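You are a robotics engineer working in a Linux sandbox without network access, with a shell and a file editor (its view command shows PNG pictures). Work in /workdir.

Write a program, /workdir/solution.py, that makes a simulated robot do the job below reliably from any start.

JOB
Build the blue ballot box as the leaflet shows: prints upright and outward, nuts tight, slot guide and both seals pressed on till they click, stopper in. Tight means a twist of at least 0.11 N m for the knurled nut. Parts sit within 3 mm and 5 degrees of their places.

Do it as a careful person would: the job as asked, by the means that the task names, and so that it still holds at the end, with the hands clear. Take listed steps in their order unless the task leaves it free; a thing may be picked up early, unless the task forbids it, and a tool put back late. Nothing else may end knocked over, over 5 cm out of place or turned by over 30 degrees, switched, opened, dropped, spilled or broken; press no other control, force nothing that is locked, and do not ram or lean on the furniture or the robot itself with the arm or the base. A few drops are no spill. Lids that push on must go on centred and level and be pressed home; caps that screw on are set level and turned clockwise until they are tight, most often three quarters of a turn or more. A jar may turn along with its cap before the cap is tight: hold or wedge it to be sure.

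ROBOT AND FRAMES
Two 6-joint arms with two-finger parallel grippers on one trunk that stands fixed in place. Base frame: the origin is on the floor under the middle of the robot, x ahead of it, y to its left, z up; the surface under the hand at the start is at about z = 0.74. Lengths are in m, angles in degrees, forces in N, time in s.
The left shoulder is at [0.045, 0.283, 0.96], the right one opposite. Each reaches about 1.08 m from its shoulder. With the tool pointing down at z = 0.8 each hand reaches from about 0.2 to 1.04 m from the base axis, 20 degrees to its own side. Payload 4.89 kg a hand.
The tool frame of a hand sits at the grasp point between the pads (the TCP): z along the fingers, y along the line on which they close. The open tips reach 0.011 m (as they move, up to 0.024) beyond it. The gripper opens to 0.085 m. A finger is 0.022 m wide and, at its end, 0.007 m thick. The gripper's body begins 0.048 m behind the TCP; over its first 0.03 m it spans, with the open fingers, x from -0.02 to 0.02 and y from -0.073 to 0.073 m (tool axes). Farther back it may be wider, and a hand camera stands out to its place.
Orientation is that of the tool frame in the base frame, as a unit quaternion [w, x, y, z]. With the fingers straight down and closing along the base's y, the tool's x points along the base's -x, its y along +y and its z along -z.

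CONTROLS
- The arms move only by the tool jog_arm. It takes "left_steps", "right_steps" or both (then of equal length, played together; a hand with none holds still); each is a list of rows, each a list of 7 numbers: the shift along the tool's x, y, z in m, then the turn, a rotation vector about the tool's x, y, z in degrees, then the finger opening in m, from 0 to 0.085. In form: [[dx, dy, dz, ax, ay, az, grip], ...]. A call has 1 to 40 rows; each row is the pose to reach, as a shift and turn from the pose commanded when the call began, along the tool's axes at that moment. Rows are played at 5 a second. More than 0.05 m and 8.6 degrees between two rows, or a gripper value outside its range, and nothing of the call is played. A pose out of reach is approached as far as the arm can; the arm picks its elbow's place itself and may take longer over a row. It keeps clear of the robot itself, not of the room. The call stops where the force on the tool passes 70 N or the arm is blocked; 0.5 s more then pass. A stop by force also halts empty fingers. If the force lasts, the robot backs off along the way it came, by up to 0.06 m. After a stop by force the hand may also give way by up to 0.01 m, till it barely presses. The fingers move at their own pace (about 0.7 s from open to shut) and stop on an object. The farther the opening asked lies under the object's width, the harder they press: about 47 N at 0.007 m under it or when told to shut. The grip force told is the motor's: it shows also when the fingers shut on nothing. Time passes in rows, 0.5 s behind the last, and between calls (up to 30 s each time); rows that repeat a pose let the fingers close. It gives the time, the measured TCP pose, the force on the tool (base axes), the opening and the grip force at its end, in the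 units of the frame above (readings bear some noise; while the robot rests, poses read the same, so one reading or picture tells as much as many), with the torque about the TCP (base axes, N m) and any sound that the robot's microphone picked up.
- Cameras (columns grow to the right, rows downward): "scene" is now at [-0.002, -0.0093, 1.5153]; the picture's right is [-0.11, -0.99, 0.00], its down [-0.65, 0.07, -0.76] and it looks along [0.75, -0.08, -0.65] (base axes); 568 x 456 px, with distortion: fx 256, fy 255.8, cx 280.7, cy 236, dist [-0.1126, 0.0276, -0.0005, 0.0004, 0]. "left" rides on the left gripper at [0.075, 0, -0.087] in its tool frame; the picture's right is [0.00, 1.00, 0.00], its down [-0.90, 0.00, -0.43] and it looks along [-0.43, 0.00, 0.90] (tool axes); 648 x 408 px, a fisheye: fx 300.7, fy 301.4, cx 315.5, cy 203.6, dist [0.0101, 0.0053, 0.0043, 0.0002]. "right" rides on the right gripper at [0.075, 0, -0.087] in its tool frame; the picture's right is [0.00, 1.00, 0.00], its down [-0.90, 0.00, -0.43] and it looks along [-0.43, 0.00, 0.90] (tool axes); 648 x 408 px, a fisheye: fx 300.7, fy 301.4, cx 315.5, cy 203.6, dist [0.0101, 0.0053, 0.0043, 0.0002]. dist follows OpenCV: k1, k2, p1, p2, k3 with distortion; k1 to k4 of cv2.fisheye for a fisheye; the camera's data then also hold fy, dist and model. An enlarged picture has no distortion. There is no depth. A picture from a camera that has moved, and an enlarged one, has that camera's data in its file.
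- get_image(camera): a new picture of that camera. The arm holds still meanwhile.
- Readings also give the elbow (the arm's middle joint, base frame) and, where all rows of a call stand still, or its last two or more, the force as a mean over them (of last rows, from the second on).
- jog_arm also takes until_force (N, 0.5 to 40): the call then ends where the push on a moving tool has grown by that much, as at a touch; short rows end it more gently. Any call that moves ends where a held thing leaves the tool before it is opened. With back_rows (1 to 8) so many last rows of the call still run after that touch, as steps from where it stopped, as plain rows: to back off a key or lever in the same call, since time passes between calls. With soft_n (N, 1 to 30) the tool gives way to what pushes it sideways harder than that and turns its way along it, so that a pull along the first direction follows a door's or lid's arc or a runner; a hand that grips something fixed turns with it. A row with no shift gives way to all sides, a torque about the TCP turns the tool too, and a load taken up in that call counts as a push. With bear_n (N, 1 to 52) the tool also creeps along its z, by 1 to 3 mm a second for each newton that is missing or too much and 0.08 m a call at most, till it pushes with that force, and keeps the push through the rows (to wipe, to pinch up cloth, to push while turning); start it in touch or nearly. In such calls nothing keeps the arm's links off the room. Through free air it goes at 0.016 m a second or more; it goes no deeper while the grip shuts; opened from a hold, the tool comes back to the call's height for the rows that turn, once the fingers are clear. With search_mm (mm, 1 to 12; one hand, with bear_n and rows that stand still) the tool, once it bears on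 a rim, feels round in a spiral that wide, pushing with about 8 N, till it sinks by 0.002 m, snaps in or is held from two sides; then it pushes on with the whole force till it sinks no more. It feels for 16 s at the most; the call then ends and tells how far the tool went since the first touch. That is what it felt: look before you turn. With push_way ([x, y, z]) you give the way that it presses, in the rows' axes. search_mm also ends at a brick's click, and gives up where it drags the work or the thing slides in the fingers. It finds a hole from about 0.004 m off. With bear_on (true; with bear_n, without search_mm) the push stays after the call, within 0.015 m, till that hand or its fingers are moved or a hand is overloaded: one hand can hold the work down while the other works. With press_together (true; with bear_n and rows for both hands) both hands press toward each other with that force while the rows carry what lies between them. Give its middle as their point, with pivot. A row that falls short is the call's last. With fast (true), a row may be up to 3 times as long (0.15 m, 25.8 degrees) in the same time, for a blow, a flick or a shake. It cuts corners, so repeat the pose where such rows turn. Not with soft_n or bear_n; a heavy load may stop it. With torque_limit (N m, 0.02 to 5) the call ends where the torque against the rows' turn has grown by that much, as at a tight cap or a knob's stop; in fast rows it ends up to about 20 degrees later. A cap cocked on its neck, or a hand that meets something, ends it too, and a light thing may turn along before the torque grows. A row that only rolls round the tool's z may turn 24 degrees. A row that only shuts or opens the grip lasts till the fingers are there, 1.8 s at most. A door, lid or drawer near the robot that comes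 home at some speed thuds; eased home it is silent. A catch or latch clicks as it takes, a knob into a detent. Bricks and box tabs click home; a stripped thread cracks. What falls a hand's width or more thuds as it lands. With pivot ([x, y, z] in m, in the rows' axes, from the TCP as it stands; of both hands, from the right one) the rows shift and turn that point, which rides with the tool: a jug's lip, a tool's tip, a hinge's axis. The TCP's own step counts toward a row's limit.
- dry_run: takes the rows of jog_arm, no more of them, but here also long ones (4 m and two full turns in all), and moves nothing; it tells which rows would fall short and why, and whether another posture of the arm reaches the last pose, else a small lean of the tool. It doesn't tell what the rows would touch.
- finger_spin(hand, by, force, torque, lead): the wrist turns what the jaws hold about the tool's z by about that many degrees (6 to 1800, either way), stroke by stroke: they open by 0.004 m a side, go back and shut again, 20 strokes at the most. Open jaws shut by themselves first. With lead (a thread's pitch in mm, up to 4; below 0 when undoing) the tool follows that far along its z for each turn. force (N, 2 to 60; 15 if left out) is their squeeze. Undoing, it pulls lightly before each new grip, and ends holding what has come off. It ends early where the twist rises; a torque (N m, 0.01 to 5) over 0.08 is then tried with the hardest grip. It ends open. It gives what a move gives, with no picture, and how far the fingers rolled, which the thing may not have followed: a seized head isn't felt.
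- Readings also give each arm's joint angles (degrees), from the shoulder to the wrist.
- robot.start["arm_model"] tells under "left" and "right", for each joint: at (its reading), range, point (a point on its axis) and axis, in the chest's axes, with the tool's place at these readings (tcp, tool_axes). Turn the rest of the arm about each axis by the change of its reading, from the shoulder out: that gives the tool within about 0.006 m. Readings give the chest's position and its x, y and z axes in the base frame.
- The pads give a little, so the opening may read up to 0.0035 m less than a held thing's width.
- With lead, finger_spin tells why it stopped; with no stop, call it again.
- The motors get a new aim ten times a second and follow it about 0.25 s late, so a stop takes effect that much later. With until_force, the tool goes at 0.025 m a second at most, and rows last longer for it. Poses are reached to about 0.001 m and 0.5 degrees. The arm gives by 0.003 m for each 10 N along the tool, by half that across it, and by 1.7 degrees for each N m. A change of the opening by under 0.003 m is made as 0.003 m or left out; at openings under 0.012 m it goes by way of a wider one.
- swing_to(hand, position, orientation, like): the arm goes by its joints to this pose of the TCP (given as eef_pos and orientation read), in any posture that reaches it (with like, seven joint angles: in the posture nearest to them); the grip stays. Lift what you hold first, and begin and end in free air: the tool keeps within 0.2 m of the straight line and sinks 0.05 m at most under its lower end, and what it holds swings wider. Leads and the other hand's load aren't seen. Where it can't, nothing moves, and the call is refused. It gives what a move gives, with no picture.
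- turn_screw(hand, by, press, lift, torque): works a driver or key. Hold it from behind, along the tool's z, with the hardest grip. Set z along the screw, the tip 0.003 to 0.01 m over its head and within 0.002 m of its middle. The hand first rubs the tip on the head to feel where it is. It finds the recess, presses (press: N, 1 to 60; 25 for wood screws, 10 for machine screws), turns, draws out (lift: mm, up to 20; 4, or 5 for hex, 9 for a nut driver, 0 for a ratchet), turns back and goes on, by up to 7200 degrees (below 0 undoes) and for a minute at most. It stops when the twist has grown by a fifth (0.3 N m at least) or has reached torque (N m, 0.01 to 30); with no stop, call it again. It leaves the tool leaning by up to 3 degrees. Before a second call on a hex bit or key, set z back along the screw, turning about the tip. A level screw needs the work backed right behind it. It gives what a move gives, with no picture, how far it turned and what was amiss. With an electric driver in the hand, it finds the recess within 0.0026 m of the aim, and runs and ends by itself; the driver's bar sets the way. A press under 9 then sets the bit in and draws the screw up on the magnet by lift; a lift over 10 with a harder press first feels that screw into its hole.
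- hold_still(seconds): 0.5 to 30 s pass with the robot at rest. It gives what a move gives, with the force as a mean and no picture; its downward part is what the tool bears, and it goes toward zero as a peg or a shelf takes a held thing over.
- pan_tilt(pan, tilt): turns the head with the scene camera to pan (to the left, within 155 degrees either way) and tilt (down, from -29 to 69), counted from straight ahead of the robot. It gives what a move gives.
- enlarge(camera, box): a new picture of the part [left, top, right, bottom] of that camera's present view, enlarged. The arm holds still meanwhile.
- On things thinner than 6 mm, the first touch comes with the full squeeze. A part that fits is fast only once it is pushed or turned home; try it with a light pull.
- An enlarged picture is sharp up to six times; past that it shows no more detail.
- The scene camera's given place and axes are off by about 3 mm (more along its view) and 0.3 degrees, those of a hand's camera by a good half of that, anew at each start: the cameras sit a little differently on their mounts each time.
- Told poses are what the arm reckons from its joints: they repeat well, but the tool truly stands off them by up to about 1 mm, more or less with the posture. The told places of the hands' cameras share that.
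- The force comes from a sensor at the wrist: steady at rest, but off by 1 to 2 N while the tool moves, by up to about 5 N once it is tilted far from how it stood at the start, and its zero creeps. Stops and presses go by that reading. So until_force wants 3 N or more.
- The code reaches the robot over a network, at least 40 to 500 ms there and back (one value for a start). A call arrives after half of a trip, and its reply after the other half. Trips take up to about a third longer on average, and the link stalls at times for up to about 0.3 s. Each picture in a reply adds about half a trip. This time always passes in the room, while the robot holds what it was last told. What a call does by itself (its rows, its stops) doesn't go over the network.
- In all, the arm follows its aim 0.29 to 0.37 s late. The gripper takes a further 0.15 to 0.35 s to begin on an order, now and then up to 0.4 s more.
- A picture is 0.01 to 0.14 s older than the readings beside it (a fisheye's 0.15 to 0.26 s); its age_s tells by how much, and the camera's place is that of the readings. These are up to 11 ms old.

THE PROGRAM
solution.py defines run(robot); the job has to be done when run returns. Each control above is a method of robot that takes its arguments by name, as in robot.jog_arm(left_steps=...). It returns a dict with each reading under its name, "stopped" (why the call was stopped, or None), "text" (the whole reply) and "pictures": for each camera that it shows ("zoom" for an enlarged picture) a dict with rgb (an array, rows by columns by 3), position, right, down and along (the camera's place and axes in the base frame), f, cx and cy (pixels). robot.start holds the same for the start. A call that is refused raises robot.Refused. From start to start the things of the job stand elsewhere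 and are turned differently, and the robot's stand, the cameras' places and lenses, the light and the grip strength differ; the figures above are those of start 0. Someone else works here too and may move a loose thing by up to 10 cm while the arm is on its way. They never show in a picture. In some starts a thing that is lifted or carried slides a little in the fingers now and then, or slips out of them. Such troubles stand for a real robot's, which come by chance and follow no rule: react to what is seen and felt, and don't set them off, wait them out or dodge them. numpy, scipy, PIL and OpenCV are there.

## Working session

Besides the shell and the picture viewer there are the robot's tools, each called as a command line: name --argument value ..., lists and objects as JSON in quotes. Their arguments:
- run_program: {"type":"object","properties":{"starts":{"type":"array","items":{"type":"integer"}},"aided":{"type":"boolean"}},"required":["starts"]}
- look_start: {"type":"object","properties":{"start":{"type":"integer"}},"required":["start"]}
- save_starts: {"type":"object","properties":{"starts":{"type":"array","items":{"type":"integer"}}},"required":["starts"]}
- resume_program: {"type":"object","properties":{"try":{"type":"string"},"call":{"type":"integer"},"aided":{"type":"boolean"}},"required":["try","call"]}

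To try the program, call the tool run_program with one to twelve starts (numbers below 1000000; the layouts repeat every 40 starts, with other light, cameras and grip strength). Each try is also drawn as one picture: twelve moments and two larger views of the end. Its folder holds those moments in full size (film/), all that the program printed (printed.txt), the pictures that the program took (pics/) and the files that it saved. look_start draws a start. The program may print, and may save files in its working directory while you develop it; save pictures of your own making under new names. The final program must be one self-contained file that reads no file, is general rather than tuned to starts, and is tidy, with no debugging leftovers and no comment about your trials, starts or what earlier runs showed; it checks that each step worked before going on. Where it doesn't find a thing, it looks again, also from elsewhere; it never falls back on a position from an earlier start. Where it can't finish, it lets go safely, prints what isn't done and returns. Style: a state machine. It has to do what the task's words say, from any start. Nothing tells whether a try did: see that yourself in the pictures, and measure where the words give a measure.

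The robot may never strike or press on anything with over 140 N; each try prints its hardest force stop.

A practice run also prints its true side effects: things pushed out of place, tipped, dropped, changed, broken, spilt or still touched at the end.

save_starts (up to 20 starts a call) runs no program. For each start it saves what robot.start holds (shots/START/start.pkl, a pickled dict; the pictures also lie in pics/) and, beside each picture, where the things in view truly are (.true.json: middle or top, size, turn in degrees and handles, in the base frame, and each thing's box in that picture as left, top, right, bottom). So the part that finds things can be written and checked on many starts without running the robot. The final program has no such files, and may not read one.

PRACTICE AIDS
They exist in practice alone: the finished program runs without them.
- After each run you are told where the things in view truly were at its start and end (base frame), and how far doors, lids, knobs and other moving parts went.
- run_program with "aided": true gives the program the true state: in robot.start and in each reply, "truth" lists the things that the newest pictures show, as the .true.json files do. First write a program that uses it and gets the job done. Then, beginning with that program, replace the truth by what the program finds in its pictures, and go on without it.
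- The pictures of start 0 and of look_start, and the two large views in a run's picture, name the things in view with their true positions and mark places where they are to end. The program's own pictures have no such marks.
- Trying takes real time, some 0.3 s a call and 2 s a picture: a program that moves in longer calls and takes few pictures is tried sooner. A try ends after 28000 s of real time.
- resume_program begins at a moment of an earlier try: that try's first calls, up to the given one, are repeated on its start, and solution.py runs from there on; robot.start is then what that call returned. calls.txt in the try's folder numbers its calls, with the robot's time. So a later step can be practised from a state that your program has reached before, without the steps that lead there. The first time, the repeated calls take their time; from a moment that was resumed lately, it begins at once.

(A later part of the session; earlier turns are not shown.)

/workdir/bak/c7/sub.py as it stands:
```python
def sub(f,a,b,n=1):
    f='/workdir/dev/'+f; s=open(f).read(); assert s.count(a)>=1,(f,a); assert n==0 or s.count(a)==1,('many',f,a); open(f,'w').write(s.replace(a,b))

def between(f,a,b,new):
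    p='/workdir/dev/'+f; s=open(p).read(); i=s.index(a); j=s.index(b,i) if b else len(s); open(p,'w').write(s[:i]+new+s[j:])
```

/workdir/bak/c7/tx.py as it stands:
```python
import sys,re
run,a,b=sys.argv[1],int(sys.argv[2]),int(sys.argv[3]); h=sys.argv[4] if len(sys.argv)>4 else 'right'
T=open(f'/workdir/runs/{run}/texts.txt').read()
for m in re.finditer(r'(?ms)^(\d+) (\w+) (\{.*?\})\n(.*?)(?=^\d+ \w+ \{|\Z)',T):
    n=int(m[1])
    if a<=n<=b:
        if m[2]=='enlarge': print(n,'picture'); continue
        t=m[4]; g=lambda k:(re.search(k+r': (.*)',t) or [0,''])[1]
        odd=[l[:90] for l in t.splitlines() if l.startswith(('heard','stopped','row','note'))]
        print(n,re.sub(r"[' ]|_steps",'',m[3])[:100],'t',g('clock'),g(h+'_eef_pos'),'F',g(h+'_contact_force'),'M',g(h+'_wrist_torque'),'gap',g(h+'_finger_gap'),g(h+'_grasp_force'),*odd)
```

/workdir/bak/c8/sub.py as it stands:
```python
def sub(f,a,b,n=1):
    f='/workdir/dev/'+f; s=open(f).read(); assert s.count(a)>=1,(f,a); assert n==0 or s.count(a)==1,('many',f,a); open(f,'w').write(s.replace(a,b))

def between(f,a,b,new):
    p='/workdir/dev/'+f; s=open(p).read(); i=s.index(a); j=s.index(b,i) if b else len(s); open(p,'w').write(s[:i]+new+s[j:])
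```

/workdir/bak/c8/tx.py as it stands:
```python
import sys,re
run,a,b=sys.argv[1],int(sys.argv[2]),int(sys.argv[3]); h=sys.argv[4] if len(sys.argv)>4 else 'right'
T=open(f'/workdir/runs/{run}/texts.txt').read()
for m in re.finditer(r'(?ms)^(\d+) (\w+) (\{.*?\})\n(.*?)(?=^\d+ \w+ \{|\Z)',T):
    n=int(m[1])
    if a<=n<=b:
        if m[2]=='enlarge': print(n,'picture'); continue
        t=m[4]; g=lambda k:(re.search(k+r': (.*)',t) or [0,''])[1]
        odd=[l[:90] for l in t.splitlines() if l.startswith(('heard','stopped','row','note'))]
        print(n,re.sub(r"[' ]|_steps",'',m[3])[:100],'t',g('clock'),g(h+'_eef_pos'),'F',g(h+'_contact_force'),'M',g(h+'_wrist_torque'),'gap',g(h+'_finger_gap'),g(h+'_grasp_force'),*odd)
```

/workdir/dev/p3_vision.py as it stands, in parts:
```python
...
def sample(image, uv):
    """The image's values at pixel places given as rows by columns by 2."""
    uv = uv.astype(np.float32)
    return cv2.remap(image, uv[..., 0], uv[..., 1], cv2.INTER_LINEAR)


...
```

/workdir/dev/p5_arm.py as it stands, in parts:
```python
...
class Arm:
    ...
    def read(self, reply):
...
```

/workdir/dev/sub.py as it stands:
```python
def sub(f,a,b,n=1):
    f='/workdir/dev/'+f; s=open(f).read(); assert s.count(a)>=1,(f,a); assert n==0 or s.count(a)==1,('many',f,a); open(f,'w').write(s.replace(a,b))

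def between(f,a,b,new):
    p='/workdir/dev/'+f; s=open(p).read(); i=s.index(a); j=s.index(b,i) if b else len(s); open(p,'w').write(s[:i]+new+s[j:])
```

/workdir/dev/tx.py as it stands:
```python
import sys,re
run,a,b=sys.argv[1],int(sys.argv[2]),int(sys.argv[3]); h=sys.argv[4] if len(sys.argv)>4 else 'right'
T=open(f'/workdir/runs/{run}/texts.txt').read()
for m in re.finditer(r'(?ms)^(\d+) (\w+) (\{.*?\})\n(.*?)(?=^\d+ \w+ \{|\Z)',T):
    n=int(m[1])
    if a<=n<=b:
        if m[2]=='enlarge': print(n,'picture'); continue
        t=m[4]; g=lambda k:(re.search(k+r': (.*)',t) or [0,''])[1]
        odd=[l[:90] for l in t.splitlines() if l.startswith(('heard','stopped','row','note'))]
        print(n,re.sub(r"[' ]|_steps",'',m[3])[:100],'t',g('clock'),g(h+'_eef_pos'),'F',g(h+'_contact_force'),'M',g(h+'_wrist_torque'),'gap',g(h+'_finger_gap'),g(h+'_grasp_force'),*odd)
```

```bash
cd /workdir; head -c 29000 dev/p8_skills.py
```

```text
# ---------------------------------------------------------------- looking

SPOTS = [(0.72, 0.22), (0.93, 0.22), (0.93, 0.04), (0.72, 0.04),
         (0.72, -0.62), (0.93, -0.62), (0.93, -0.38), (0.72, -0.38), (0.72, -0.15), (0.93, -0.15)]
HELD = np.array([1.2 * MM, 0.4 * MM, 1.2 * MM, 0.4, 1.3, 0.4])
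IN_PLANE = np.array([1, 0, 1, 0, 1, 0])
PADS = at(z=0.014)
SUSPICIOUS, CONVINCING = 0.15, 0.22


def fit_near(view, shape, pose, spreads, screens):
    """The shape's pose within these spreads, or None; the farther off a pose is, the better it has to fit."""
    best, best_share = refine([view], shape, pose, spreads[0], screens, 4.0)
    for spread, enough, lead in zip(spreads, (0.95, 0.85, 0.6), (0.02, 0.08, 0.08)):
        if best_share < enough:
            seen, share = locate([view], shape, pose, spread, screens)
            if share > best_share + lead:
                best, best_share = seen, share
    return best if best_share > 0.48 else None


class Crew:
    """Both arms at the bench: moving about and looking at things."""

    def __init__(self, robot):
        self.robot = robot
        self.right, self.left = Arm(robot, "right"), Arm(robot, "left")
        self.bench = Bench()

    def other(self, arm):
        return self.left if arm is self.right else self.right

    def obstacles(self, arm, *without, berth=BERTH):
        other = self.other(arm)
        return np.vstack([self.bench.boxes(arm.load, other.load, *without), other.space(other.pose, berth)])

    def go(self, arm, goal):
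        stops = arm.route(goal, self.obstacles(arm)) or arm.route(goal, self.obstacles(arm, berth=0.0))
        if not stops:
            raise Trouble(f"the {arm.name} hand has no free way")
        arm.travel(stops)

    def park(self, arm):
        goal = at(0.45, 0.5 * arm.side, 1.05) @ DOWN
        if apart(arm.pose, goal) > 0.01:
            self.go(arm, goal)

    def view(self, arm, points):
        view, other = arm.view(points), self.other(arm)
        view.screens.append((hand_shape(other.gap), other.pose))
        return view

    def scan(self, spots, yaw=0.0):
        """A view of the table round each of these spots."""
        views = []
        for x, y in spots:
            arm, point = self.left if y > 0 else self.right, np.array([x, y, TABLE])
            self.park(self.other(arm))
            self.go(arm, arm.within_reach(arm.sighting(point, 0.42, yaw * arm.side, 60 * (x - 0.8))))
            if arm.trust < 0.85 and arm.gap > WIDE - 3 * MM:
                arm.calibrate()
            views.append(self.view(arm, point + np.array([(0.15 * i, 0.17 * j, 0) for i, j in SIGNS])))
        return views

    def search(self, kind):
        """Looks all over for the base, the plate or the rack, the second time from the side."""
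        for yaw in (0, -35):
            if not self.bench.all(kind):
                self.bench.survey(self.scan([(x + 0.001 * yaw, y + 0.002 * yaw) for x, y in SPOTS], yaw))
        if not self.bench.all(kind):
            raise Hopeless(f"no {kind} is to be seen")

    def close_looks(self, corners):
        """Views of the space within these corners from near by, from above and from two sides."""
        middle, screens = corners.mean(0), self.bench.screens()
        arm = self.left if middle[1] > 0 else self.right
        near = 0.17 + 0.7 * np.ptp(corners, axis=0).max()
        self.park(self.other(arm))
        arm.grip, obstacles, options, views = WIDE, self.obstacles(arm), [], []
        for extra, yaw, tilt in itertools.product((0, 0.08), range(-120, 121, 30), (-12, 10, 30)):
            T = arm.sighting(middle, near + extra, yaw, tilt)
            eye = (T @ arm.mount)[:3, 3]
            cost = 0.3 * arm.strain([T], WIDE, obstacles) + 3 * extra
            if cost < 0.6:
                options.append((T, unit(eye - middle), cost + hidden(middle + 0.4 * (corners - middle), eye, screens).mean() * 2))
        while options and len(views) < 3:
            def worth(option):
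                novelty = min((norm(option[1] - unit(view.eye - middle)) for view in views), default=option[1][2] ** 2)
                return novelty - option[2]
            self.go(arm, max(options, key=worth)[0])
            views.append(self.view(arm, corners))
        return views

    def inspect(self, kind, pose, hints=()):
        """Finds out from near by how such a thing lies that seems to be about there; gives it, or None."""
        shape = SHAPES[kind]
        views = self.close_looks(apply(pose, shape.corners + np.sign(shape.corners - shape.middle) * 8 * MM))
        pose, weight = self.bench.find_fallen(kind, views, [pose, *hints]) if views else (None, 0.0)
        return self.bench.add(kind, pose) if weight > CONVINCING else None

    def hunt(self, kind, near, hints=()):
        """Finds a part however it lies: round that place first, then all over the table."""
        near = np.maximum(near, [self.bench.edge + 0.08, -1])
        spots = sorted(SPOTS, key=lambda spot: norm(spot - near))
        looks = [(near, yaw) for yaw in (0, -60, 35)] + [(spot, yaw) for yaw in (0, -50) for spot in spots]
        mirages = []
        for spot, yaw in looks:
            self.left.grip = self.right.grip = WIDE
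            views = self.scan([spot], yaw)
            for _ in range(2):
                pose, weight = self.bench.find_fallen(kind, views, hints, mirages)
                if weight < SUSPICIOUS:
                    break
                if thing := self.inspect(kind, pose, [T for T in hints if apart(T, pose) < 0.05]):
                    return thing
                mirages.append(pose)
        raise Hopeless(f"no {kind} is to be seen")

    def look_again(self, thing):
        """Makes sure of how a part lies."""
        self.bench.things.remove(thing)
        return self.inspect(thing.kind, thing.pose) or self.hunt(thing.kind, thing.pose[:2, 3])

    def find_again(self, thing):
        """Finds a thing that wasn't at its place: moved along with its carrier, fallen back, or elsewhere."""
        root = self.bench.root(thing)
        if len(self.bench.with_riders(root)) > 1:
            if self.bench.find_moved(root, self.scan([root.pose[:2, 3]])[0]) or self.bench.with_riders(thing)[1:]:
                return
        self.bench.things.remove(thing)
        if thing.kind in ("base", "rack"):
            return self.search(thing.kind)
        haunts = thing.haunts or [(thing.pose, thing.carrier)]
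        found = self.hunt(thing.kind, thing.pose[:2, 3], [pose for pose, _ in haunts])
        for pose, carrier in haunts:
            if apart(pose, found.pose) < 5 * MM and lean_of(found.pose) < ASKEW and not thing.fitted:
                found.carrier = carrier
        self.bench.fence()

    def measure(self, arm, thing):
        """The thing's pose in a new picture; None if it isn't about where it was."""
        view = self.view(arm, apply(thing.pose, thing.shape.corners))
        return fit_near(view, thing.shape, thing.pose, [thing.spread(), thing.spread(4)], self.bench.screens(thing))

    def update(self, arm, thing):
        """Measures a thing anew, and makes sure that the plan for it still holds."""
        before, pose = thing.pose, self.measure(arm, thing)
        if pose is None:
            raise Trouble(f"the {thing.kind} isn't where it was", thing)
        flat = thing.kind in SUPPORTS and lean_of(before) < 1.5
        self.bench.move(thing, levelled(pose, before[2, 3]) if flat else pose)
        if apart(before, pose) > 8 * MM:
            raise Trouble(f"the {thing.kind} has been moved")

    def look_over(self, thing):
        """Measures the base or the plate on it from above, with the right hand empty."""
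        arm = self.right
        self.go(arm, arm.within_reach(arm.sighting(thing.pose[:3, 3] * [1, 1, 0] + UP * (TABLE + 0.12), 0.26, 10, 0)))
        self.update(arm, thing)

    def measure_load(self, arm, view, free=1.0):
        """Finds how the load lies in the fingers; free weights the ways in which it may have shifted."""
        thing, pads = arm.load, arm.pose @ PADS
        slip = IN_PLANE + [0, 0, 0, 2 * (thing.kind == "top"), 0, 0]
        spreads = [HELD * np.maximum(free * (1 + scale * slip), 0.01) for scale in (0, 2, 6)]
        seen = fit_near(view, thing.shape.moved(inv(PADS) @ arm.hold), pads, spreads, self.bench.screens(thing))
        if seen is None:
            raise Trouble(f"the {thing.kind} can't be made out in the fingers", thing)
        arm.hold = inv(arm.pose) @ seen @ inv(PADS) @ arm.hold
        thing.pose = arm.pose @ arm.hold

    def own_look(self, arm):
        """Measures the load with its hand's camera, which sees a panel only edge on."""
        view = self.view(arm, apply(arm.load.pose, arm.load.shape.corners))
        self.measure_load(arm, view, 1 - IN_PLANE if arm.load.kind in PANELS else 1.0)

    def side_look(self, drop):
        """Measures the right hand's panel against the base with the left camera, from clear of its way down."""
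        left, right, base = self.left, self.right, self.bench.one("base")
        panel = right.load
        obstacles = np.vstack([self.obstacles(left), right.space(at(z=-drop) @ right.pose)])
        poses = [left.sighting(panel.pose[:3, 3], distance, yaw, 45) for distance in (0.33, 0.4) for yaw in range(-110, 1, 10)]
        costs = [left.strain([T], left.gap, obstacles) - 30 * clearance(left.links(T), obstacles)
                 - 3 * abs(T[:3, 2] @ panel.pose[:3, 1]) for T in poses]
        if np.isinf(min(costs)):
            raise Trouble("the left hand can't get a look at the panel")
        self.go(left, poses[np.argmin(costs)])
        view = self.view(left, np.vstack([apply(thing.pose, thing.shape.corners) for thing in (panel, base)]))
        frame = [base] + self.bench.all("post")
        seen = fit_near(view, joined(frame), base.pose, [RESTING * [0.5, 0.5, 1.7, 0.7, 0.7, 0.15]], self.bench.screens(*frame))
        if seen is not None:
            view.camera = base.pose @ inv(seen) @ view.camera
        self.measure_load(right, view, IN_PLANE)

    def rod_shift(self, arm, seat):
        """How far the seat's rod stands from where the plate puts it."""
        base = self.bench.one("base")
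        shaft = Shape([rod(seat.corner, FLOOR + POST_HIGH + PLATE)])
        view = self.view(arm, apply(base.pose, shaft.corners))
        seen = fit_near(view, shaft, base.pose, [[0.7 * MM, 0.7 * MM, 0.2 * MM, 0.01, 0.01, 0.01]], self.bench.screens(base))
        return np.eye(4) if seen is None else at(*(seen - base.pose)[:2, 3])

    def confirm(self, arm, thing):
        """Sees that a part sits in its place, looking a second time from farther off if need be."""
        for yaw in (None, 20, -30):
            if yaw:
                self.go(arm, arm.within_reach(arm.sighting(apply(thing.pose, thing.shape.middle), 0.26, yaw, 15)))
            pose = self.measure(arm, thing)
            if pose is not None and apart(pose, thing.pose) < 3 * MM and lean_of(pose) < 4:
                return pose
        raise Trouble(f"the {thing.kind} doesn't sit in its place", thing)


def print_faces(view, panel):
    """Whether the print, with its red tick in the upper half, is on the side that the view shows."""
    x, z = np.meshgrid(np.arange(-30, 31) * MM, np.arange(5, 105) * MM)
    red = sample(np.float32(tinted(view, "red")[0]), view.project(apply(panel.pose, np.dstack([x, 0 * x, z])))) > 0.5
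    if red.sum() > 40 and z[red].mean() < PANEL_HIGH / 2 * MM:
        raise Trouble("a printed panel stands on its head")
    return red.sum() > 40


# ---------------------------------------------------------------- handling

PROBES = [(0, 0), (1.2, 0), (-1.2, 0), (0, 1.3), (0, -1.3), (1.2, 1.3), (-1.2, -1.3), (1.2, -1.3), (-1.2, 1.3)]
HANDOVER = site(660, 50, 920, -90)
NUT_PITCH, STROKE, TIGHT = 0.8 * MM, 320, 0.16


class Builder(Crew):
    """The hands' skills; each raises Trouble where it finds that it didn't work."""

    def take(self, arm, thing, grip):
        arm.grip = grip.width + SPARE
        self.go(arm, thing.pose @ grip.pose @ at(z=-STAND_OFF))
        self.update(arm, thing)
        self.close_on(arm, thing, grip)

    def close_on(self, arm, thing, grip):
        """Moves in and shuts the fingers; at the base's low rim their tips go right down to its floor."""
        T = thing.pose @ grip.pose @ at(z=2 * MM * (thing.kind == "base"))
        near = T @ at(z=-0.025)
        arm.play(arm.line(arm.aim, near, 0.015) + arm.line(near, T, 0.005) + [T], until_force=6)
        if apart(arm.pose, T) > 4 * MM:
            raise Trouble(f"the fingers met something on the way to the {thing.kind}", thing)
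        arm.fingers(0.0)
        if not arm.grips(grip.width):
            raise Trouble(f"the fingers missed the {thing.kind}", thing)
        thing.width = grip.width
        arm.hold = inv(arm.pose) @ thing.pose
        arm.hold[1, 3] = inv(grip.pose)[1, 3]

    def lift(self, arm, thing, grip):
        self.take(arm, thing, grip)
        arm.load, thing.carrier, thing.haunts = thing, None, [(thing.pose, thing.carrier)]
        arm.shift(at(z=LIFTS[thing.kind]) @ arm.aim, 0.01)

    def pick(self, arm, things, ways):
        """Lifts the first of the things that the hand can carry along one of the ways; tells if there was one."""
        for thing in things:
            obstacles = self.obstacles(arm, thing)
            if choice := best_grip(arm, thing, GRIPS[thing.kind], ways, obstacles, obstacles):
                self.lift(arm, thing, choice[0])
                return True
        return False

    def let_go(self, arm, spare=8 * MM):
        arm.load = None
        arm.fingers(min(WIDE, max(13 * MM, arm.gap + spare)))
        arm.shift(arm.within_reach(arm.aim @ at(z=-STAND_OFF)))

    def slide(self, arm, thing, goal):
        """Pinches a thing that carries others and slides it along the table."""
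        self.park(self.other(arm))
        grip = sliding_grip(self.bench, arm, thing, goal)
        if not grip:
            raise Trouble(f"the {arm.name} hand can't get at the {thing.kind}")
        self.take(arm, thing, grip)
        arm.play([T @ inv(arm.hold) for T in sliding(thing.pose, goal, 0.005)], until_force=25)
        self.bench.move(thing, levelled(arm.pose @ arm.hold, TABLE))
        self.let_go(arm)
        self.update(arm, thing)
        if apart(thing.pose, goal) > 0.012:
            raise Trouble(f"the {thing.kind} didn't slide all the way")

    def set_down(self, arm, pose, blind=False):
        """Lowers the load to that pose; blind, it is lowered by feel alone and the fingers open wider."""
        thing = arm.load
        self.go(arm, at(z=0.025) @ pose @ inv(arm.hold))
        if not blind:
            self.own_look(arm)
            arm.shift(at(z=6 * MM) @ pose @ inv(arm.hold))
        arm.sink(np.arange(1, 33 if blind else 11) * MM, 4)
        self.let_go(arm, 0.025 if blind else 8 * MM)
        thing.pose, thing.haunts = pose, []

    def put_aside(self, thing, avoid):
        """Sets a part on a free spot of the table, upright or a quarter turn nearer to that."""
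        spots, turned_over = free_spots(self.bench, self.right, thing, avoid), lean_of(thing.pose) > 20
        for arm in (self.right, self.left):
            if choice := spots and righting(arm, thing, spots, self.bench.boxes(thing)):
                break
        else:
            raise Trouble(f"no hand can get at the {thing.kind}", thing)
        self.park(self.other(arm))
        self.lift(arm, thing, choice[0])
        self.set_down(arm, choice[1][-1])
        if turned_over:
            self.look_again(thing)

    def put_away(self, arm, avoid=NOTHING, blind=False):
        """Sets whatever the hand holds on a free spot of the table, as it is; the plate goes back where it lay."""
        if thing := arm.load:
            if thing.kind == "top":
                return self.set_down(arm, thing.haunts[0][0], blind)
            attitude = thing.pose if lean_of(thing.pose) > 20 else rz(yaw_of(thing.pose))
            spots = free_spots(self.bench, self.right, thing, avoid)
            if not spots:
                raise Trouble(f"there is no free spot for the {thing.kind}")
            self.set_down(arm, spots[0] @ resting(thing.shape, attitude), blind)

    def draw_back(self, arm):
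        """Frees an empty hand along its fingers, and raises a full one."""
        if arm.load and arm.pose[2, 3] < 0.99:
            arm.shift(arm.within_reach(at(z=min(0.13, 1.0 - arm.pose[2, 3])) @ arm.aim), 0.01)
        elif not arm.load and clearance(arm.body(arm.pose, arm.gap), self.bench.boxes()) < 0.03:
            self.let_go(arm)

    def pass_panel(self, kind):
        """The left hand draws a panel from the rack, and the right takes it over by its top edge."""
        left, right = self.left, self.right
        if not left.load and not self.pick(left, self.bench.loose(kind), [[]]):
            raise Trouble(f"the left hand can't get at the {kind} panel")
        self.go(right, right.sighting(apply(HANDOVER, [0, 0, 0.055]), 0.22, 15, 45))
        panel, grip = left.load, taking_over(kind)
        self.go(left, HANDOVER @ inv(left.hold))
        face = self.view(right, apply(panel.pose, panel.shape.corners))
        self.measure_load(left, face)
        facing_away = kind == "printed" and not print_faces(face, panel)
        if angle_between(panel.pose, HANDOVER) > 2:
            self.go(left, HANDOVER @ inv(left.hold))
        right.grip = 0.02
        self.go(right, panel.pose @ grip.pose @ at(z=-0.04))
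        self.measure_load(left, self.view(right, apply(panel.pose, panel.shape.corners)), 2 * (1 - IN_PLANE))
        self.close_on(right, panel, grip)
        right.load, right.hold = panel, right.hold @ rz(180 * facing_away)
        self.let_go(left)
        self.go(left, at(0.6, 0.35, 1.05) @ pointing(-90, 40))

    def align(self, arm, seat):
        """Brings the load over its seat and measures both; gives the pose in which it will sit."""
        host, top = self.bench.one(seat.host), self.bench.one("top")
        poses = seat.poses(self.bench)
        costs = [way_strain(arm, seat.way(T), inv(arm.hold), arm.load.width, self.obstacles(arm)) for T in poses]
        local = inv(host.pose) @ poses[np.argmin(costs)]

        def over():
            return at(z=seat.hover) @ host.pose @ local @ inv(arm.hold)

        arm.load.haunts[1:] = [(seat.way(host.pose @ local)[1], None)]
        self.go(arm, over())
        if arm.load is not top:
            self.update(arm, top if top.fitted else host)
        for _ in range(3):
            if apart(over(), arm.pose) > 3 * MM or angle_between(over(), arm.pose) > 1.5:
                arm.shift(over())
            self.own_look(arm)
            if seat.kind in PANELS:
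                self.side_look(seat.hover)
            if apart(over(), arm.pose) < 4 * MM and angle_between(over(), arm.pose) < 2:
                break
        return (np.eye(4) if seat.corner is None else self.rod_shift(arm, seat)) @ host.pose @ local

    def settle(self, arm, pose):
        """Moves the load's foot to that pose, making up for how the arm misses its aim."""
        aim = pose @ inv(arm.hold)
        for _ in range(5):
            arm.play(arm.line(arm.aim, aim, 0.005) + [aim])
            miss = (pose - arm.load.pose)[:3, 3]
            if norm(miss[:2]) < 0.55 * MM:
                break
            aim = at(*0.7 * miss) @ aim

    def insert(self, arm, seat, pose):
        """Feels the load into its opening, trying round the aim where it catches, and lowers it till it rests."""
        def height():
            return (arm.load.pose - pose)[2, 3]

        for x, y in PROBES:
            self.settle(arm, pose @ site(x, y, 3) @ at(z=seat.entry))
            arm.sink(np.arange(1, 9 + 0.4 * seat.push) * 0.8 * MM, seat.push)
            if height() < seat.entry - 2.6 * MM:
                break
            arm.shift(at(z=4 * MM) @ arm.aim)
        else:
            raise Trouble(f"the {seat.kind} doesn't find its opening", arm.load if seat.kind in ROUND else None)
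        for more in (2, 8, 16):
            near = max(MM, height() - seat.rest - 3 * MM)
            arm.sink([*np.arange(5 * MM, near, 5 * MM), *(near + np.arange(7) * MM)], seat.push + more)
            if height() < seat.rest + min(4 * MM, 0.3 * (seat.entry - seat.rest)):
                return
        raise Trouble(f"the {seat.kind} sticks on its way down")

    def fetch(self, seat):
        """Gets a part for that seat into the right hand."""
        arm = self.right
        if not self.bench.loose(seat.kind):
            self.hunt(seat.kind, np.array(SPOTS[-2]))
        if seat.kind in PANELS:
            return self.pass_panel(seat.kind)
        self.park(self.left)
        if seat.kind == "top":
            self.look_over(self.bench.one("base"))
        for _ in range(5):
            things = sorted(self.bench.loose(seat.kind), key=lambda thing: norm(thing.pose[:3, 3] - arm.shoulder))
            askew = [thing for thing in things if lean_of(thing.pose) > 20 and thing.kind != "top"]
            if not askew and self.pick(arm, things, [seat.way(T) for T in seat.poses(self.bench)]):
                return
            if seat.kind == "top":
                break
            self.put_aside((askew or things)[0], FINISHED.boxes(self.bench.one("base").pose))
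            self.park(self.left)
        raise Trouble(f"the right hand can't get at the {seat.kind}")

    def fit(self, seat):
        """Sets a part in its seat, unless one has dropped into it, and sees that it sits there."""
        arm = self.right
        thing = next((each for each in self.bench.loose(seat.kind) if seat.holds(self.bench, each)), None)
        if arm.load or not thing:
            if not arm.load:
                self.fetch(seat)
            thing, pose = arm.load, self.align(arm, seat)
            self.insert(arm, seat, pose)
            arm.load, thing.pose, thing.haunts = None, at(z=seat.rest) @ pose, []
            self.let_go(arm)
        seen = self.confirm(arm, thing)
        if seat.kind in ("top", "guide", "nut"):
            thing.pose = levelled(seen, thing.pose[2, 3])
        thing.carrier, thing.fitted, thing.haunts, seat.part = self.bench.one(seat.host), True, [], thing

    def screw_down(self, seat):
        """Runs the nut down its rod in long strokes, then tries that it is tight."""
        arm, nut = self.right, seat.part
        plate = seat.poses(self.bench)[0][2, 3]

        def round_nut(back=0.0):
            return arm.tool((nut.pose @ GRIPS["nut"][0].pose)[:3, 3] + back * UP, -UP, arm.twist(arm.aim))

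        arm.grip = 0.028
        self.go(arm, round_nut(0.035))
        arm.play(arm.line(arm.aim, round_nut(), 0.005), until_force=6)
        stopped = False
        for _ in range(16):
            arm.grip = 0.028
            arm.roll(arm.twist(arm.aim) - STROKE / 2)
            pose = self.measure(arm, nut)
            if pose is None:
                raise Trouble("the nut isn't between the fingers", nut)
            nut.pose = levelled(pose, pose[2, 3])
            if stopped and nut.pose[2, 3] < plate + 1.5 * MM:
                break
            if apart(arm.pose, round_nut()) > MM or lean_of(arm.aim @ DOWN) > 0.7:
                arm.shift(round_nut())
            arm.grip = 0.017
            stopped = arm.roll(STROKE, NUT_PITCH * STROKE / 360, torque_limit=TIGHT + 0.04)
        else:
            raise Trouble("the nut doesn't run down")
        arm.roll(90)
        reply = arm.read(self.robot.finger_spin(hand=arm.name, by=360, lead=NUT_PITCH / MM, torque=TIGHT))
        arm.aim = arm.pose
        self.let_go(arm)
        if "rose to the torque" not in reply["text"]:
            raise Trouble("the nut isn't tight")

    def press_home(self, seat):
        """Presses on the part's top with the fingertips, harder each time, till it clicks; the stopper has no catch."""
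        arm, thing = self.right, seat.part
        arm.grip = 0.013 if thing.kind == "guide" else 0.0
        tips = [T @ at(z=thing.shape.high[2]) @ DOWN @ at(z=-finger_tip(arm.grip)) for T in all_round(seat.symmetry, thing.pose)]
        touch = min(tips, key=lambda T: abs(arm.twist(T) - arm.twist(arm.aim)) + 360 * (abs(arm.twist(T)) > 172))
        arm.fingers(arm.grip)
        self.go(arm, at(z=0.025) @ touch)
        arm.sink([*np.arange(5, 21, 5) * MM, *np.arange(21, 31) * MM], 4)
        proud = (arm.pose - touch)[2, 3]
        if abs(proud) > 5 * MM:
            raise Trouble(f"the fingertips missed the {thing.kind}", thing)
        if proud > 1.8 * MM and thing.kind == "guide":
            thing.pose, thing.fitted, seat.part = at(z=proud) @ thing.pose, False, None
            raise Trouble("the guide hangs over its slot")
        for force in (24, 38, 52):
            if not arm.clicked():
                arm.play([arm.aim] * 10, bear_n=force)
                arm.aim = arm.pose
        way = seat.poses(self.bench)[0][2, 3] - thing.pose[2, 3]
        home = (arm.pose - touch)[2, 3] < way + 1.5 * MM if thing.kind == "stopper" else arm.clicked()
        arm.shift(at(z=0.05) @ touch)
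        if not home:
            raise Trouble(f"the {thing.kind} doesn't go home")
        thing.pose = at(z=way) @ thing.pose
```

```bash
cd /workdir; tail -c +29001 dev/p8_skills.py; cat dev/debug.py dev/drops.py dev/want1.py dev/build.sh dev/resume.sh dev/tr.sh
```

```text
# ---- development only
import pickle, time, zlib, base64, traceback
np.set_printoptions(precision=4, suppress=True, linewidth=200)
LOG, TRACE, SPY, T0 = [], [], [], time.time()
def note(*a): TRACE.append('%4d %6.1f ' % (SPY[0].n, SPY[0].clock) + ' '.join(map(str, a)))
def say(*a): note(*a); print(TRACE[-1], flush=True)
def show(T): return '%.4f %.4f %.4f yaw %.2f lean %.2f' % (*T[:3, 3], yaw_of(T), lean_of(T))
def diff(A, B): return '%s %s' % (np.round((A - B)[:3, 3] * 1000, 1), np.round(rotvec_of(A @ inv(B)), 1))
def name_of(shape): return next((k for k, s in SHAPES.items() if s is shape), 'other')
class Spy:
    def __init__(s, robot): s.r, s.n, s.Refused, s.start, s.texts, s.clock = robot, 0, robot.Refused, robot.start, [], 0.0
    def __getattr__(s, name):
        def call(**k):
            r = getattr(s.r, name)(**k); s.n += 1; s.last = r; s.clock = r.get('clock', s.clock)
            s.texts.append('%d %s %s\n%s\n' % (s.n, name, {a: (len(b), np.round(b[-1], 4).tolist()) if a.endswith('steps') else b for a, b in k.items()}, r['text']))
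            odd = [l for l in r['text'].splitlines() if l.startswith(('heard', 'stopped'))]
            h = 'left' if 'left_steps' in k else 'right'
            if odd: note('     !', h, '; '.join(o.replace('stopped in ', '').replace('the force on the tool changed by as much as was asked', 'touch').split(';')[0] for o in odd)[:110], np.round(r[h + '_contact_force'], 1), 'z %.4f' % r[h + '_eef_pos'][2], 'gap', r[h + '_finger_gap'])
            return r
        return call
_view = Arm.view
def _logged(self, points, *a, **k):
    v = _view(self, points, *a, **k); v.index = len(LOG)
    LOG.append(dict(n=SPY[0].n, hand=self.name, tool=self.pose.copy(), gap=self.gap, camera=v.camera.copy(), fix=self.mount_error.copy(), fits=[],
                    f=v.f, cx=v.centre[0], cy=v.centre[1], jpg=cv2.imencode('.png', v.rgb.astype(np.uint8))[1]))
    return v
Arm.view = _logged
_fit_near = fit_near
def fit_near(view, shape, pose, spreads, screens):
    shares = []
    global locate
    _locate = locate
    def locate(*a, **k):
        r = _locate(*a, **k); shares.append(r); return r
    try: seen = _fit_near(view, shape, pose, spreads, screens)
    finally: locate = _locate
    LOG[view.index]['fits'].append(dict(solids=[s.points for s in shape.solids], sharp=[s.sharp for s in shape.solids], lines=shape.lines, prior=pose, spreads=spreads, fits=shares, seen=seen, camera=view.camera.copy(),
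                                        screens=[(name_of(s), T) for s, T in screens]))
    note('   see v%d' % view.index, name_of(shape), [round(s, 2) for _, s in shares], diff(seen, pose) if seen is not None else 'NONE')
    return seen
def traced(cls, name, before=None, after=None):
    f = getattr(cls, name)
    def g(s, *a, **k):
        if before: note(' ', name, before(s, *a, **k))
        r = f(s, *a, **k)
        if after: note(' ', name, '->', after(s, r, *a, **k))
        return r
    setattr(cls, name, g)
traced(Builder, 'take', lambda s, arm, t, g: '%s %s at %s tilt %d' % (arm.name, t.kind, show(t.pose), lean_of(t.pose @ g.pose @ DOWN)), lambda s, r, arm, t, g: 'gap %.4f' % arm.gap)
traced(Builder, 'slide', lambda s, arm, t, goal: '%s %s' % (t.kind, diff(goal, t.pose)), lambda s, r, arm, t, goal: diff(t.pose, goal))
traced(Builder, 'set_down', lambda s, arm, pose, *a: show(pose))
traced(Builder, 'settle', None, lambda s, r, arm, pose: diff(arm.load.pose, pose))
traced(Builder, 'insert', None, lambda s, r, arm, seat, pose: diff(arm.load.pose, pose) + ' f %s' % arm.force)
traced(Builder, 'screw_down', None, lambda s, r, seat: show(seat.part.pose))
traced(Builder, 'press_home', lambda s, seat: s.right.heard, lambda s, r, seat: s.right.heard)
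traced(Crew, 'search', lambda s, kind: kind)
traced(Crew, 'hunt', lambda s, kind, near, *a: '%s %s' % (kind, near), lambda s, r, *a: show(r.pose))
traced(Crew, 'inspect', lambda s, kind, pose, *a: '%s %s' % (kind, show(pose)), lambda s, r, *a: r and show(r.pose))
traced(Builder, 'put_aside', lambda s, t, avoid: '%s %s' % (t.kind, show(t.pose)))
_find_fallen = Bench.find_fallen
def _logged_fallen(s, kind, views, hints=(), mirages=()):
    t0 = time.process_time(); pose, w = _find_fallen(s, kind, views, hints, mirages)
    note('   fallen', kind, ['v%d' % v.index for v in views], 'hints %d' % len(hints), '%.2f' % w, pose is not None and show(pose), 'cpu %.1f' % (time.process_time() - t0))
    LOG[views[0].index].setdefault('fallen', []).append(dict(kind=kind, views=[v.index for v in views], hints=list(hints), mirages=list(mirages), pose=pose, weight=w, edge=s.edge, things=[(t.kind, t.pose.copy()) for t in s.things],
        screens=[[(next((k for k in range(90) if hand_at(k) is sh), None), T) for sh, T in v.screens] for v in views]))
    return pose, w
Bench.find_fallen = _logged_fallen
traced(Crew, 'find_again', lambda s, t: t.kind)
traced(Arm, 'calibrate', None, lambda s, r: '%s %.2f %s' % (s.name, s.trust, diff(s.mount_error, np.eye(4))))
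traced(Bench, 'survey', None, lambda s, r, views: 'edge %.3f missing %s\n' % (s.edge, s.missing()) + '\n'.join('      %s %s' % (t.kind, show(t.pose)) for t in s.things))
def checkpoint(job, spy):
    b = job.bench; T = b.things; ix = lambda t: T.index(t) if t in T else None
    S = dict(n=spy.n, bench=dict(b.__dict__, things=None), things=[dict(t.__dict__, shape=None, carrier=ix(t.carrier), haunts=[(p, ix(c)) for p, c in t.haunts]) for t in T],
             arms=[dict(a.__dict__, robot=None, load=ix(a.load), lens=dict(a.lens, rgb=np.zeros(a.lens['rgb'].shape, np.uint8))) for a in (job.builder.right, job.builder.left)],
             seats=[dict(s.__dict__, part=ix(s.part)) for s in job.seats], state=job.state.name, interrupted=job.interrupted.name,
             trouble=(str(job.trouble), ix(getattr(job.trouble, 'missed', None))))
    return zlib.compress(pickle.dumps(S))
def restore(job, blob, spy):
    S = pickle.loads(zlib.decompress(base64.b64decode(blob))); b = job.bench; b.__dict__.update(S['bench'], things=[]); spy.n = S['n']
    th = lambda i: None if i is None else b.things[i]
    for d in S['things']:
        t = b.add(d['kind'], d['pose']); t.__dict__.update(d, shape=t.shape)
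    for t in b.things: t.carrier, t.haunts = th(t.carrier), [(p, th(c)) for p, c in t.haunts]
    for a, d in zip((job.builder.right, job.builder.left), S['arms']): a.__dict__.update(d, robot=spy, load=th(d['load']))
    for s, d in zip(job.seats, S['seats']): s.__dict__.update({k: v for k, v in d.items() if k in ('done', 'strokes')}, part=th(d['part']))
    job.state, job.interrupted, job.trouble = State[S['state']], State[S['interrupted']], Trouble(S['trouble'][0], th(S['trouble'][1]))
RESUME, STOP_AT = None, None
def run(robot):
    spy = Spy(robot); SPY[:] = [spy]; CP = {}
    if RESUME:
        class Stub: start = dict(robot.start, arm_model={h: dict(point=[[0, 0, 0]]) for h in ('left', 'right')}, pictures={h: dict(position=[0, 0, 0], right=[1, 0, 0], down=[0, 1, 0], along=[0, 0, 1]) for h in ('left', 'right')}, **{'chest position': [0, 0, 0]})
        for h in ('left', 'right'): Stub.start.update({h + '_orientation': [1, 0, 0, 0], h + '_eef_pos': [0, 0, 0], h + '_finger_gap': 0, h + '_contact_force': [0, 0, 0]})
        spy.start = Stub.start
    job = Job(spy)
    if RESUME: restore(job, RESUME, spy)
    try:
        last = None
        while job.state is not State.END and job.state.name != STOP_AT:
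            CP[spy.n] = checkpoint(job, spy)
            note('==', job.state.name, 'wall %d cpu %d' % (time.time() - T0, time.process_time()))
            before = job.trouble
            job.state = job.step()
            if job.trouble is not before: note('TROUBLE', job.trouble, '|', ' < '.join(f.name for f in traceback.extract_tb(job.trouble.__traceback__)[::-1] if f.name != 'g'))
        CP[spy.n] = checkpoint(job, spy)
        say('end wall %d cpu %d' % (time.time() - T0, time.process_time()))
    except Exception:
        traceback.print_exc(); note(traceback.format_exc())
    finally:
        pickle.dump(LOG, open('log.pkl', 'wb')); pickle.dump(CP, open('cp.pkl', 'wb'))
        open('trace.txt', 'w').write('\n'.join(TRACE) + '\n'); open('texts.txt', 'w').write('\n'.join(spy.texts))

# ---- development only: lets chosen parts fall on their way
import random
DROP = dict(want=lambda arm: False, rng=random.Random(1), armed=None)
_pick, _travel = Builder.pick, Arm.travel
def _armed_pick(s, arm, things, ways):
    way = _pick(s, arm, things, ways)
    DROP['armed'] = arm if way and DROP['want'](arm) else None
    return way
def _dropping_travel(s, stops):
    if DROP['armed'] is not s or not s.load: return _travel(s, stops)
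    DROP['armed'] = None
    path, last = [], s.aim
    for stop in stops:
        if apart(last, stop) > MM or angle_between(last, stop) > 0.5: path += [s.within_reach(T) for T in s.line(last, stop)] + [stop]
        last = stop
    path = path + [last] * 2
    k = min(len(path) - 2, 17, DROP['rng'].choice([2, 3, 3, 4, 5, 7, 9, 11, 14]))
    rows = [[*map(float, T[:3, 3]), *map(float, rotvec_of(T)), float(s.grip if i < k else min(WIDE, s.gap + 0.012))] for i, T in enumerate(inv(s.aim) @ T for T in path[:k + 2])]
    s.read(s.robot.jog_arm(**{s.name + '_steps': rows})); s.aim = s.pose
    note('DROPPED', s.load.kind, 'row', k, 'of', len(path), show(s.load.pose))
    if s.load.kind in PANELS or s.load.kind == 'top': s.play([s.aim] * 3)
    s.fingers(0.0); s.check_load()
Builder.pick, Arm.travel = _armed_pick, _dropping_travel

_run = run
def run(robot):
    seed = int(abs(robot.start['right_eef_pos'][1]) * 1e4); DROP['rng'] = rng = random.Random(seed + 7)
    plan = {'post': rng.choice([0, 1, 2, 3, 9, 9]), 'nut': rng.choice([0, 1, 2, 3]), 'seal': rng.choice([0, 1, 1]), 'guide': rng.choice([0, 9]), 'stopper': rng.choice([0, 9])}
    count = collections.Counter()
    def want(arm):
        kind = arm.load.kind; count[kind] += 1
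        return plan.get(kind, 99) == count[kind] - 1
    DROP['want'] = want
    _run(robot)
#!/bin/sh
# usage: build.sh [extra files]
cd /workdir && cat dev/p[0-9]_*.py "$@" > solution.py && python3 -c "import ast;ast.parse(open('solution.py').read())"
#!/bin/sh
# usage: resume.sh run call [STOP_STATE] -> builds solution.py with that checkpoint
cd /workdir; dev/build.sh dev/debug.py
python3 - "$1" "$2" "$3" >> solution.py <<'P'
import sys,glob,pickle,base64
C=pickle.load(open(glob.glob('runs/%s*/cp.pkl'%sys.argv[1])[0],'rb'))
print("RESUME = '%s'"%base64.b64encode(C[int(sys.argv[2])]).decode()); print("STOP_AT = %r"%(sys.argv[3] or None))
P
#!/bin/sh
# usage: tr.sh run_start from to [keep settle]
awk -v a=${2:-0} -v b=${3:-99999} '{ if ($1+0==$1 && $1!="") n=$1; if (n>=a && n<=b) print }' /workdir/runs/$1*/trace.txt | sed -e 's/stopped in row \([0-9]*\) ([a-z]* hand): the force on the tool changed.*as far[a-z ]*/touch row \1 /' -e 's/  */ /g' -e 's/\[ /[/g' | grep -v "${4:-settle}" | cut -c1-190
```

```bash
cd /workdir; cat > /tmp/s.py <<'E'
exec(open('/workdir/dev/sub.py').read())
sub('p3_vision.py', '''    uv = uv.astype(np.float32)
    return cv2.remap(image, uv[..., 0], uv[..., 1], cv2.INTER_LINEAR)''', '''    batches = np.split(uv.astype(np.float32), range(30000, len(uv), 30000))
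    return np.concatenate([cv2.remap(image, batch[..., 0], batch[..., 1], cv2.INTER_LINEAR) for batch in batches])''')
E
python3 /tmp/s.py; for s in 106 116 122 140 141 142 143 144 145 158; do echo "=== $s"; grep -h "DROPPED\|TROUBLE" runs/027_start$s/trace.txt | cut -c1-170; done
```

```text
=== 106
  51  138.9 DROPPED post row 5 of 15 0.7741 0.0122 0.9148 yaw 8.27 lean 0.10
  52  140.7 TROUBLE the post has left the fingers | check_load < _dropping_travel < go < align < fit < fit_next < step
 110  316.3 TROUBLE the post has left the fingers | check_load < arrive < travel < _dropping_travel < go < align < fit < fit_next < step
 330  878.3 DROPPED nut row 14 of 20 0.8410 -0.0702 0.9225 yaw 31.04 lean 0.63
 331  880.0 TROUBLE the nut has left the fingers | check_load < _dropping_travel < go < align < fit < fit_next < step
=== 116
  49  149.6 DROPPED post row 7 of 14 0.7161 -0.0185 0.9149 yaw 0.31 lean 0.30
  50  151.6 TROUBLE the post has left the fingers | check_load < _dropping_travel < go < align < fit < fit_next < step
 384 1082.6 DROPPED nut row 4 of 12 0.6913 -0.1990 0.9050 yaw 0.02 lean 0.17
 385 1084.6 TROUBLE the nut has left the fingers | check_load < _dropping_travel < go < align < fit < fit_next < step
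 583 1648.6 TROUBLE the seal doesn't find its opening | insert < fit < fit_next < step
 586 1659.8 TROUBLE the right hand was held up on its way | arrive < travel < _dropping_travel < go < set_down < put_away < recover < step
 590 1667.2 TROUBLE the top has been moved | update < align < fit < fit_next < step
 614 1721.7 DROPPED seal row 4 of 13 0.8603 -0.3390 0.8544 yaw 94.40 lean 0.10
 615 1723.7 TROUBLE the seal has left the fingers | check_load < _dropping_travel < go < align < fit < fit_next < step
=== 122
 227  502.8 TROUBLE the top has left the fingers | check_load < arrive < travel < _dropping_travel < go < align < fit < fit_next < step
 306  723.2 DROPPED nut row 5 of 15 0.8471 -0.4376 0.8513 yaw 16.83 lean 0.15
 307  724.6 TROUBLE the nut has left the fingers | check_load < _dropping_travel < go < align < fit < fit_next < step
=== 140
  40  102.6 DROPPED post row 9 of 16 0.6515 -0.1289 0.9158 yaw -5.62 lean 0.14
  41  104.3 TROUBLE the post has left the fingers | check_load < _dropping_travel < go < align < fit < fit_next < step
  86  259.9 TROUBLE the post has left the fingers | check_load < arrive < travel < _dropping_travel < go < align < fit < fit_next < step
 104  315.4 TROUBLE the post has left the fingers | check_load < arrive < travel < _dropping_travel < go < set_down < put_aside < fetch < fit < fit_next < step
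 303  786.5 TROUBLE the printed has left the fingers | check_load < arrive < shift < lift < pick < _armed_pick < pass_panel < fetch < fit < fit_next < step
 465 1635.1 TROUBLE no printed is to be seen | hunt < find_again < recover < step
=== 141
  52  131.3 DROPPED post row 9 of 15 0.7145 -0.0717 0.9149 yaw 11.19 lean 0.25
  53  133.0 TROUBLE the post has left the fingers | check_load < _dropping_travel < go < align < fit < fit_next < step
 204  703.9 TROUBLE no post is to be seen | hunt < find_again < recover < step
=== 142
 374 1135.6 DROPPED nut row 3 of 19 0.8497 -0.2528 0.9252 yaw 0.39 lean 0.34
 375 1137.8 TROUBLE the nut has left the fingers | check_load < _dropping_travel < go < align < fit < fit_next < step
 483 1442.0 TROUBLE the seal doesn't find its opening | insert < fit < fit_next < step
 510 1523.1 DROPPED seal row 9 of 16 0.7176 -0.0168 0.9261 yaw 37.94 lean 0.30
 511 1525.0 TROUBLE the seal has left the fingers | check_load < _dropping_travel < go < align < fit < fit_next < step
 571 1686.9 TROUBLE no seal is to be seen | hunt < find_again < recover < step
=== 143
  47  116.9 TROUBLE the right hand was held up on its way | arrive < travel < _dropping_travel < go < align < fit < fit_next < step
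  49  120.1 TROUBLE the post has left the fingers | check_load < arrive < travel < _dropping_travel < go < align < fit < fit_next < step
  85  219.2 DROPPED post row 2 of 14 0.9089 -0.3202 0.9257 yaw 85.74 lean 0.07
  86  221.0 TROUBLE the post has left the fingers | check_load < _dropping_travel < go < align < fit < fit_next < step
 207  519.6 TROUBLE the window has left the fingers | check_load < arrive < travel < _dropping_travel < go < align < fit < fit_next < step
 244  700.1 TROUBLE the left hand can't get at the window panel | pass_panel < fetch < fit < fit_next < step
 246  719.3 TROUBLE the left hand can't get at the window panel | pass_panel < fetch < fit < fit_next < step
 246  719.3 TROUBLE the left hand can't get at the window panel | pass_panel < fetch < fit < fit_next < step
 246  719.3 TROUBLE the left hand can't get at the window panel | pass_panel < fetch < fit < fit_next < step
 246  719.3 TROUBLE the left hand can't get at the window panel | pass_panel < fetch < fit < fit_next < step
 246  719.3 TROUBLE the left hand can't get at the window panel | pass_panel < fetch < fit < fit_next < step
 246  719.3 TROUBLE the left hand can't get at the window panel | pass_panel < fetch < fit < fit_next < step
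=== 144
  63  190.2 DROPPED post row 3 of 12 0.7148 -0.1014 0.9151 yaw 13.32 lean 0.50
  64  191.8 TROUBLE the post has left the fingers | check_load < _dropping_travel < go < align < fit < fit_next < step
  95  288.8 TROUBLE the post has left the fingers | check_load < arrive < travel < _dropping_travel < go < align < fit < fit_next < step
 106  313.4 TROUBLE no hand can get at the post | put_aside < fetch < fit < fit_next < step
 114  343.5 TROUBLE no hand can get at the post | put_aside < fetch < fit < fit_next < step
 122  374.4 TROUBLE no hand can get at the post | put_aside < fetch < fit < fit_next < step
 131  408.9 TROUBLE no hand can get at the post | put_aside < fetch < fit < fit_next < step
 139  439.4 TROUBLE no hand can get at the post | put_aside < fetch < fit < fit_next < step
 148  472.5 TROUBLE no hand can get at the post | put_aside < fetch < fit < fit_next < step
=== 145
 215  536.8 TROUBLE the top has left the fingers | check_load < arrive < travel < _dropping_travel < go < align < fit < fit_next < step
 294  777.8 TROUBLE the fingers missed the nut | close_on < take < lift < pick < _armed_pick < fetch < fit < fit_next < step
 356  981.8 DROPPED nut row 9 of 16 0.7110 -0.3780 0.8959 yaw 28.07 lean 0.28
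 357  983.7 TROUBLE the nut has left the fingers | check_load < _dropping_travel < go < align < fit < fit_next < step
 466 1323.0 DROPPED seal row 4 of 19 0.7314 -0.4360 0.9253 yaw 45.01 lean 0.17
 467 1324.9 TROUBLE the seal has left the fingers | check_load < _dropping_travel < go < align < fit < fit_next < step
=== 158
 104  281.5 TROUBLE the post has left the fingers | check_load < arrive < shift < lift < pick < _armed_pick < fetch < fit < fit_next < step
 147  431.2 DROPPED post row 3 of 17 0.6410 0.1781 0.9157 yaw 96.68 lean 0.02
 148  433.1 TROUBLE the post has left the fingers | check_load < _dropping_travel < go < align < fit < fit_next < step
 315 1064.1 TROUBLE no post is to be seen | hunt < find_again < recover < step
```

```bash
cd /workdir; dev/tr.sh 027_start143 30 60; python3 dev/tx.py 027_start143 46 49
```

```text
 31 75.8 see v13 base [0.93] [0.8 -0.1 -0.2] [0.1 0.1 -0.1]
 32 75.8 see v14 other [0.92] [-0.1 0.2 -0.5] [0.5 0. -0. ]
 37 93.2 ! right row 13 (right hand): touch [0.1 0.4 1.3] z 0.8595 gap 0.0221
 37 93.2 insert -> [0.5 0.2 0.2] [0. -0. 0.1] f [0.1 0.4 1.3]
 40 96.7 see v15 post [0.93] [0.3 -0.3 0.4] [0.1 0.1 0.3]
 40 96.7 == POSTS wall 335 cpu 53
 40 96.7 take right post at 0.7069 0.1169 0.7499 yaw 18.63 lean 0.10 tilt 0
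 42 100.8 see v16 post [0.94] [-0.7 -0.5 0.3] [-0. 0.1 0.5]
 44 109.0 take -> gap 0.0221
 47 116.9 TROUBLE the right hand was held up on its way | arrive < travel < _dropping_travel < go < align < fit < fit_next < step
 47 116.9 == RECOVER wall 364 cpu 56
 47 116.9 == POSTS wall 364 cpu 56
 49 120.1 ! right heard: thud; row 2 (right hand): the held thing left the tool [0.1 0.2 0.2] z 0.9933 gap 0.0
 49 120.1 TROUBLE the post has left the fingers | check_load < arrive < travel < _dropping_travel < go < align < fit < fit_next < step
 49 120.1 == RECOVER wall 368 cpu 56
 51 123.8 find_again post
 51 123.8 hunt post [0.8357 -0.219 ]
 53 125.4 fallen post ['v17'] hints 1 1.24 0.8255 -0.1579 0.7569 yaw -25.99 lean 87.95 cpu 7.5
 53 125.4 inspect post 0.8255 -0.1579 0.7569 yaw -25.99 lean 87.95
 59 142.3 fallen post ['v18', 'v19', 'v20'] hints 1 1.46 0.8222 -0.1591 0.7607 yaw -94.14 lean 85.24 cpu 7.5
 59 142.3 inspect -> 0.8222 -0.1591 0.7607 yaw -94.14 lean 85.24
 59 142.3 hunt -> 0.8222 -0.1591 0.7607 yaw -94.14 lean 85.24
 59 142.3 == POSTS wall 425 cpu 71
 59 142.3 put_aside post 0.8222 -0.1591 0.7607 yaw -94.14 lean 85.24
 59 142.3 take right post at 0.8222 -0.1591 0.7607 yaw -94.14 lean 85.24 tilt 45
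46 {right:(18,[-0.0128,-0.3595,-0.1092,0.3787,0.1092,23.7294,0.0])} t 115.7 [0.8351, -0.2201, 1.0223] F [-1.8, 1.1, 17.8] M [-0.08, 0.28, 0.02] gap 0.0216 37.6
47 {right:(2,[-0.001,0.0008,0.0099,0.0939,0.4033,0.0173,0.0])} t 116.9 [0.8353, -0.2199, 1.0221] F [-3.1, 0.1, 34.9] M [-0.18, 0.42, 0.0] gap 0.0216 37.6
48 {right:(5,[0.0,0.0,0.0,0.0,0.0,0.0,0.0])} t 118.7 [0.8357, -0.2196, 1.0221] F [-3.1, -0.2, 35.3] M [-0.14, 0.43, 0.02] gap 0.0212 38.2
49 {right:(2,[-0.0005,0.0003,0.0096,-0.1581,-0.1604,-0.0958,0.0])} t 120.1 [0.8364, -0.2184, 0.9933] F [0.1, 0.2, 0.2] M [-0.01, 0.03, -0.01] gap 0.0 28.2 heard: thud stopped in row 2 (right hand): the held thing left the tool; the commanded pose is now the
```

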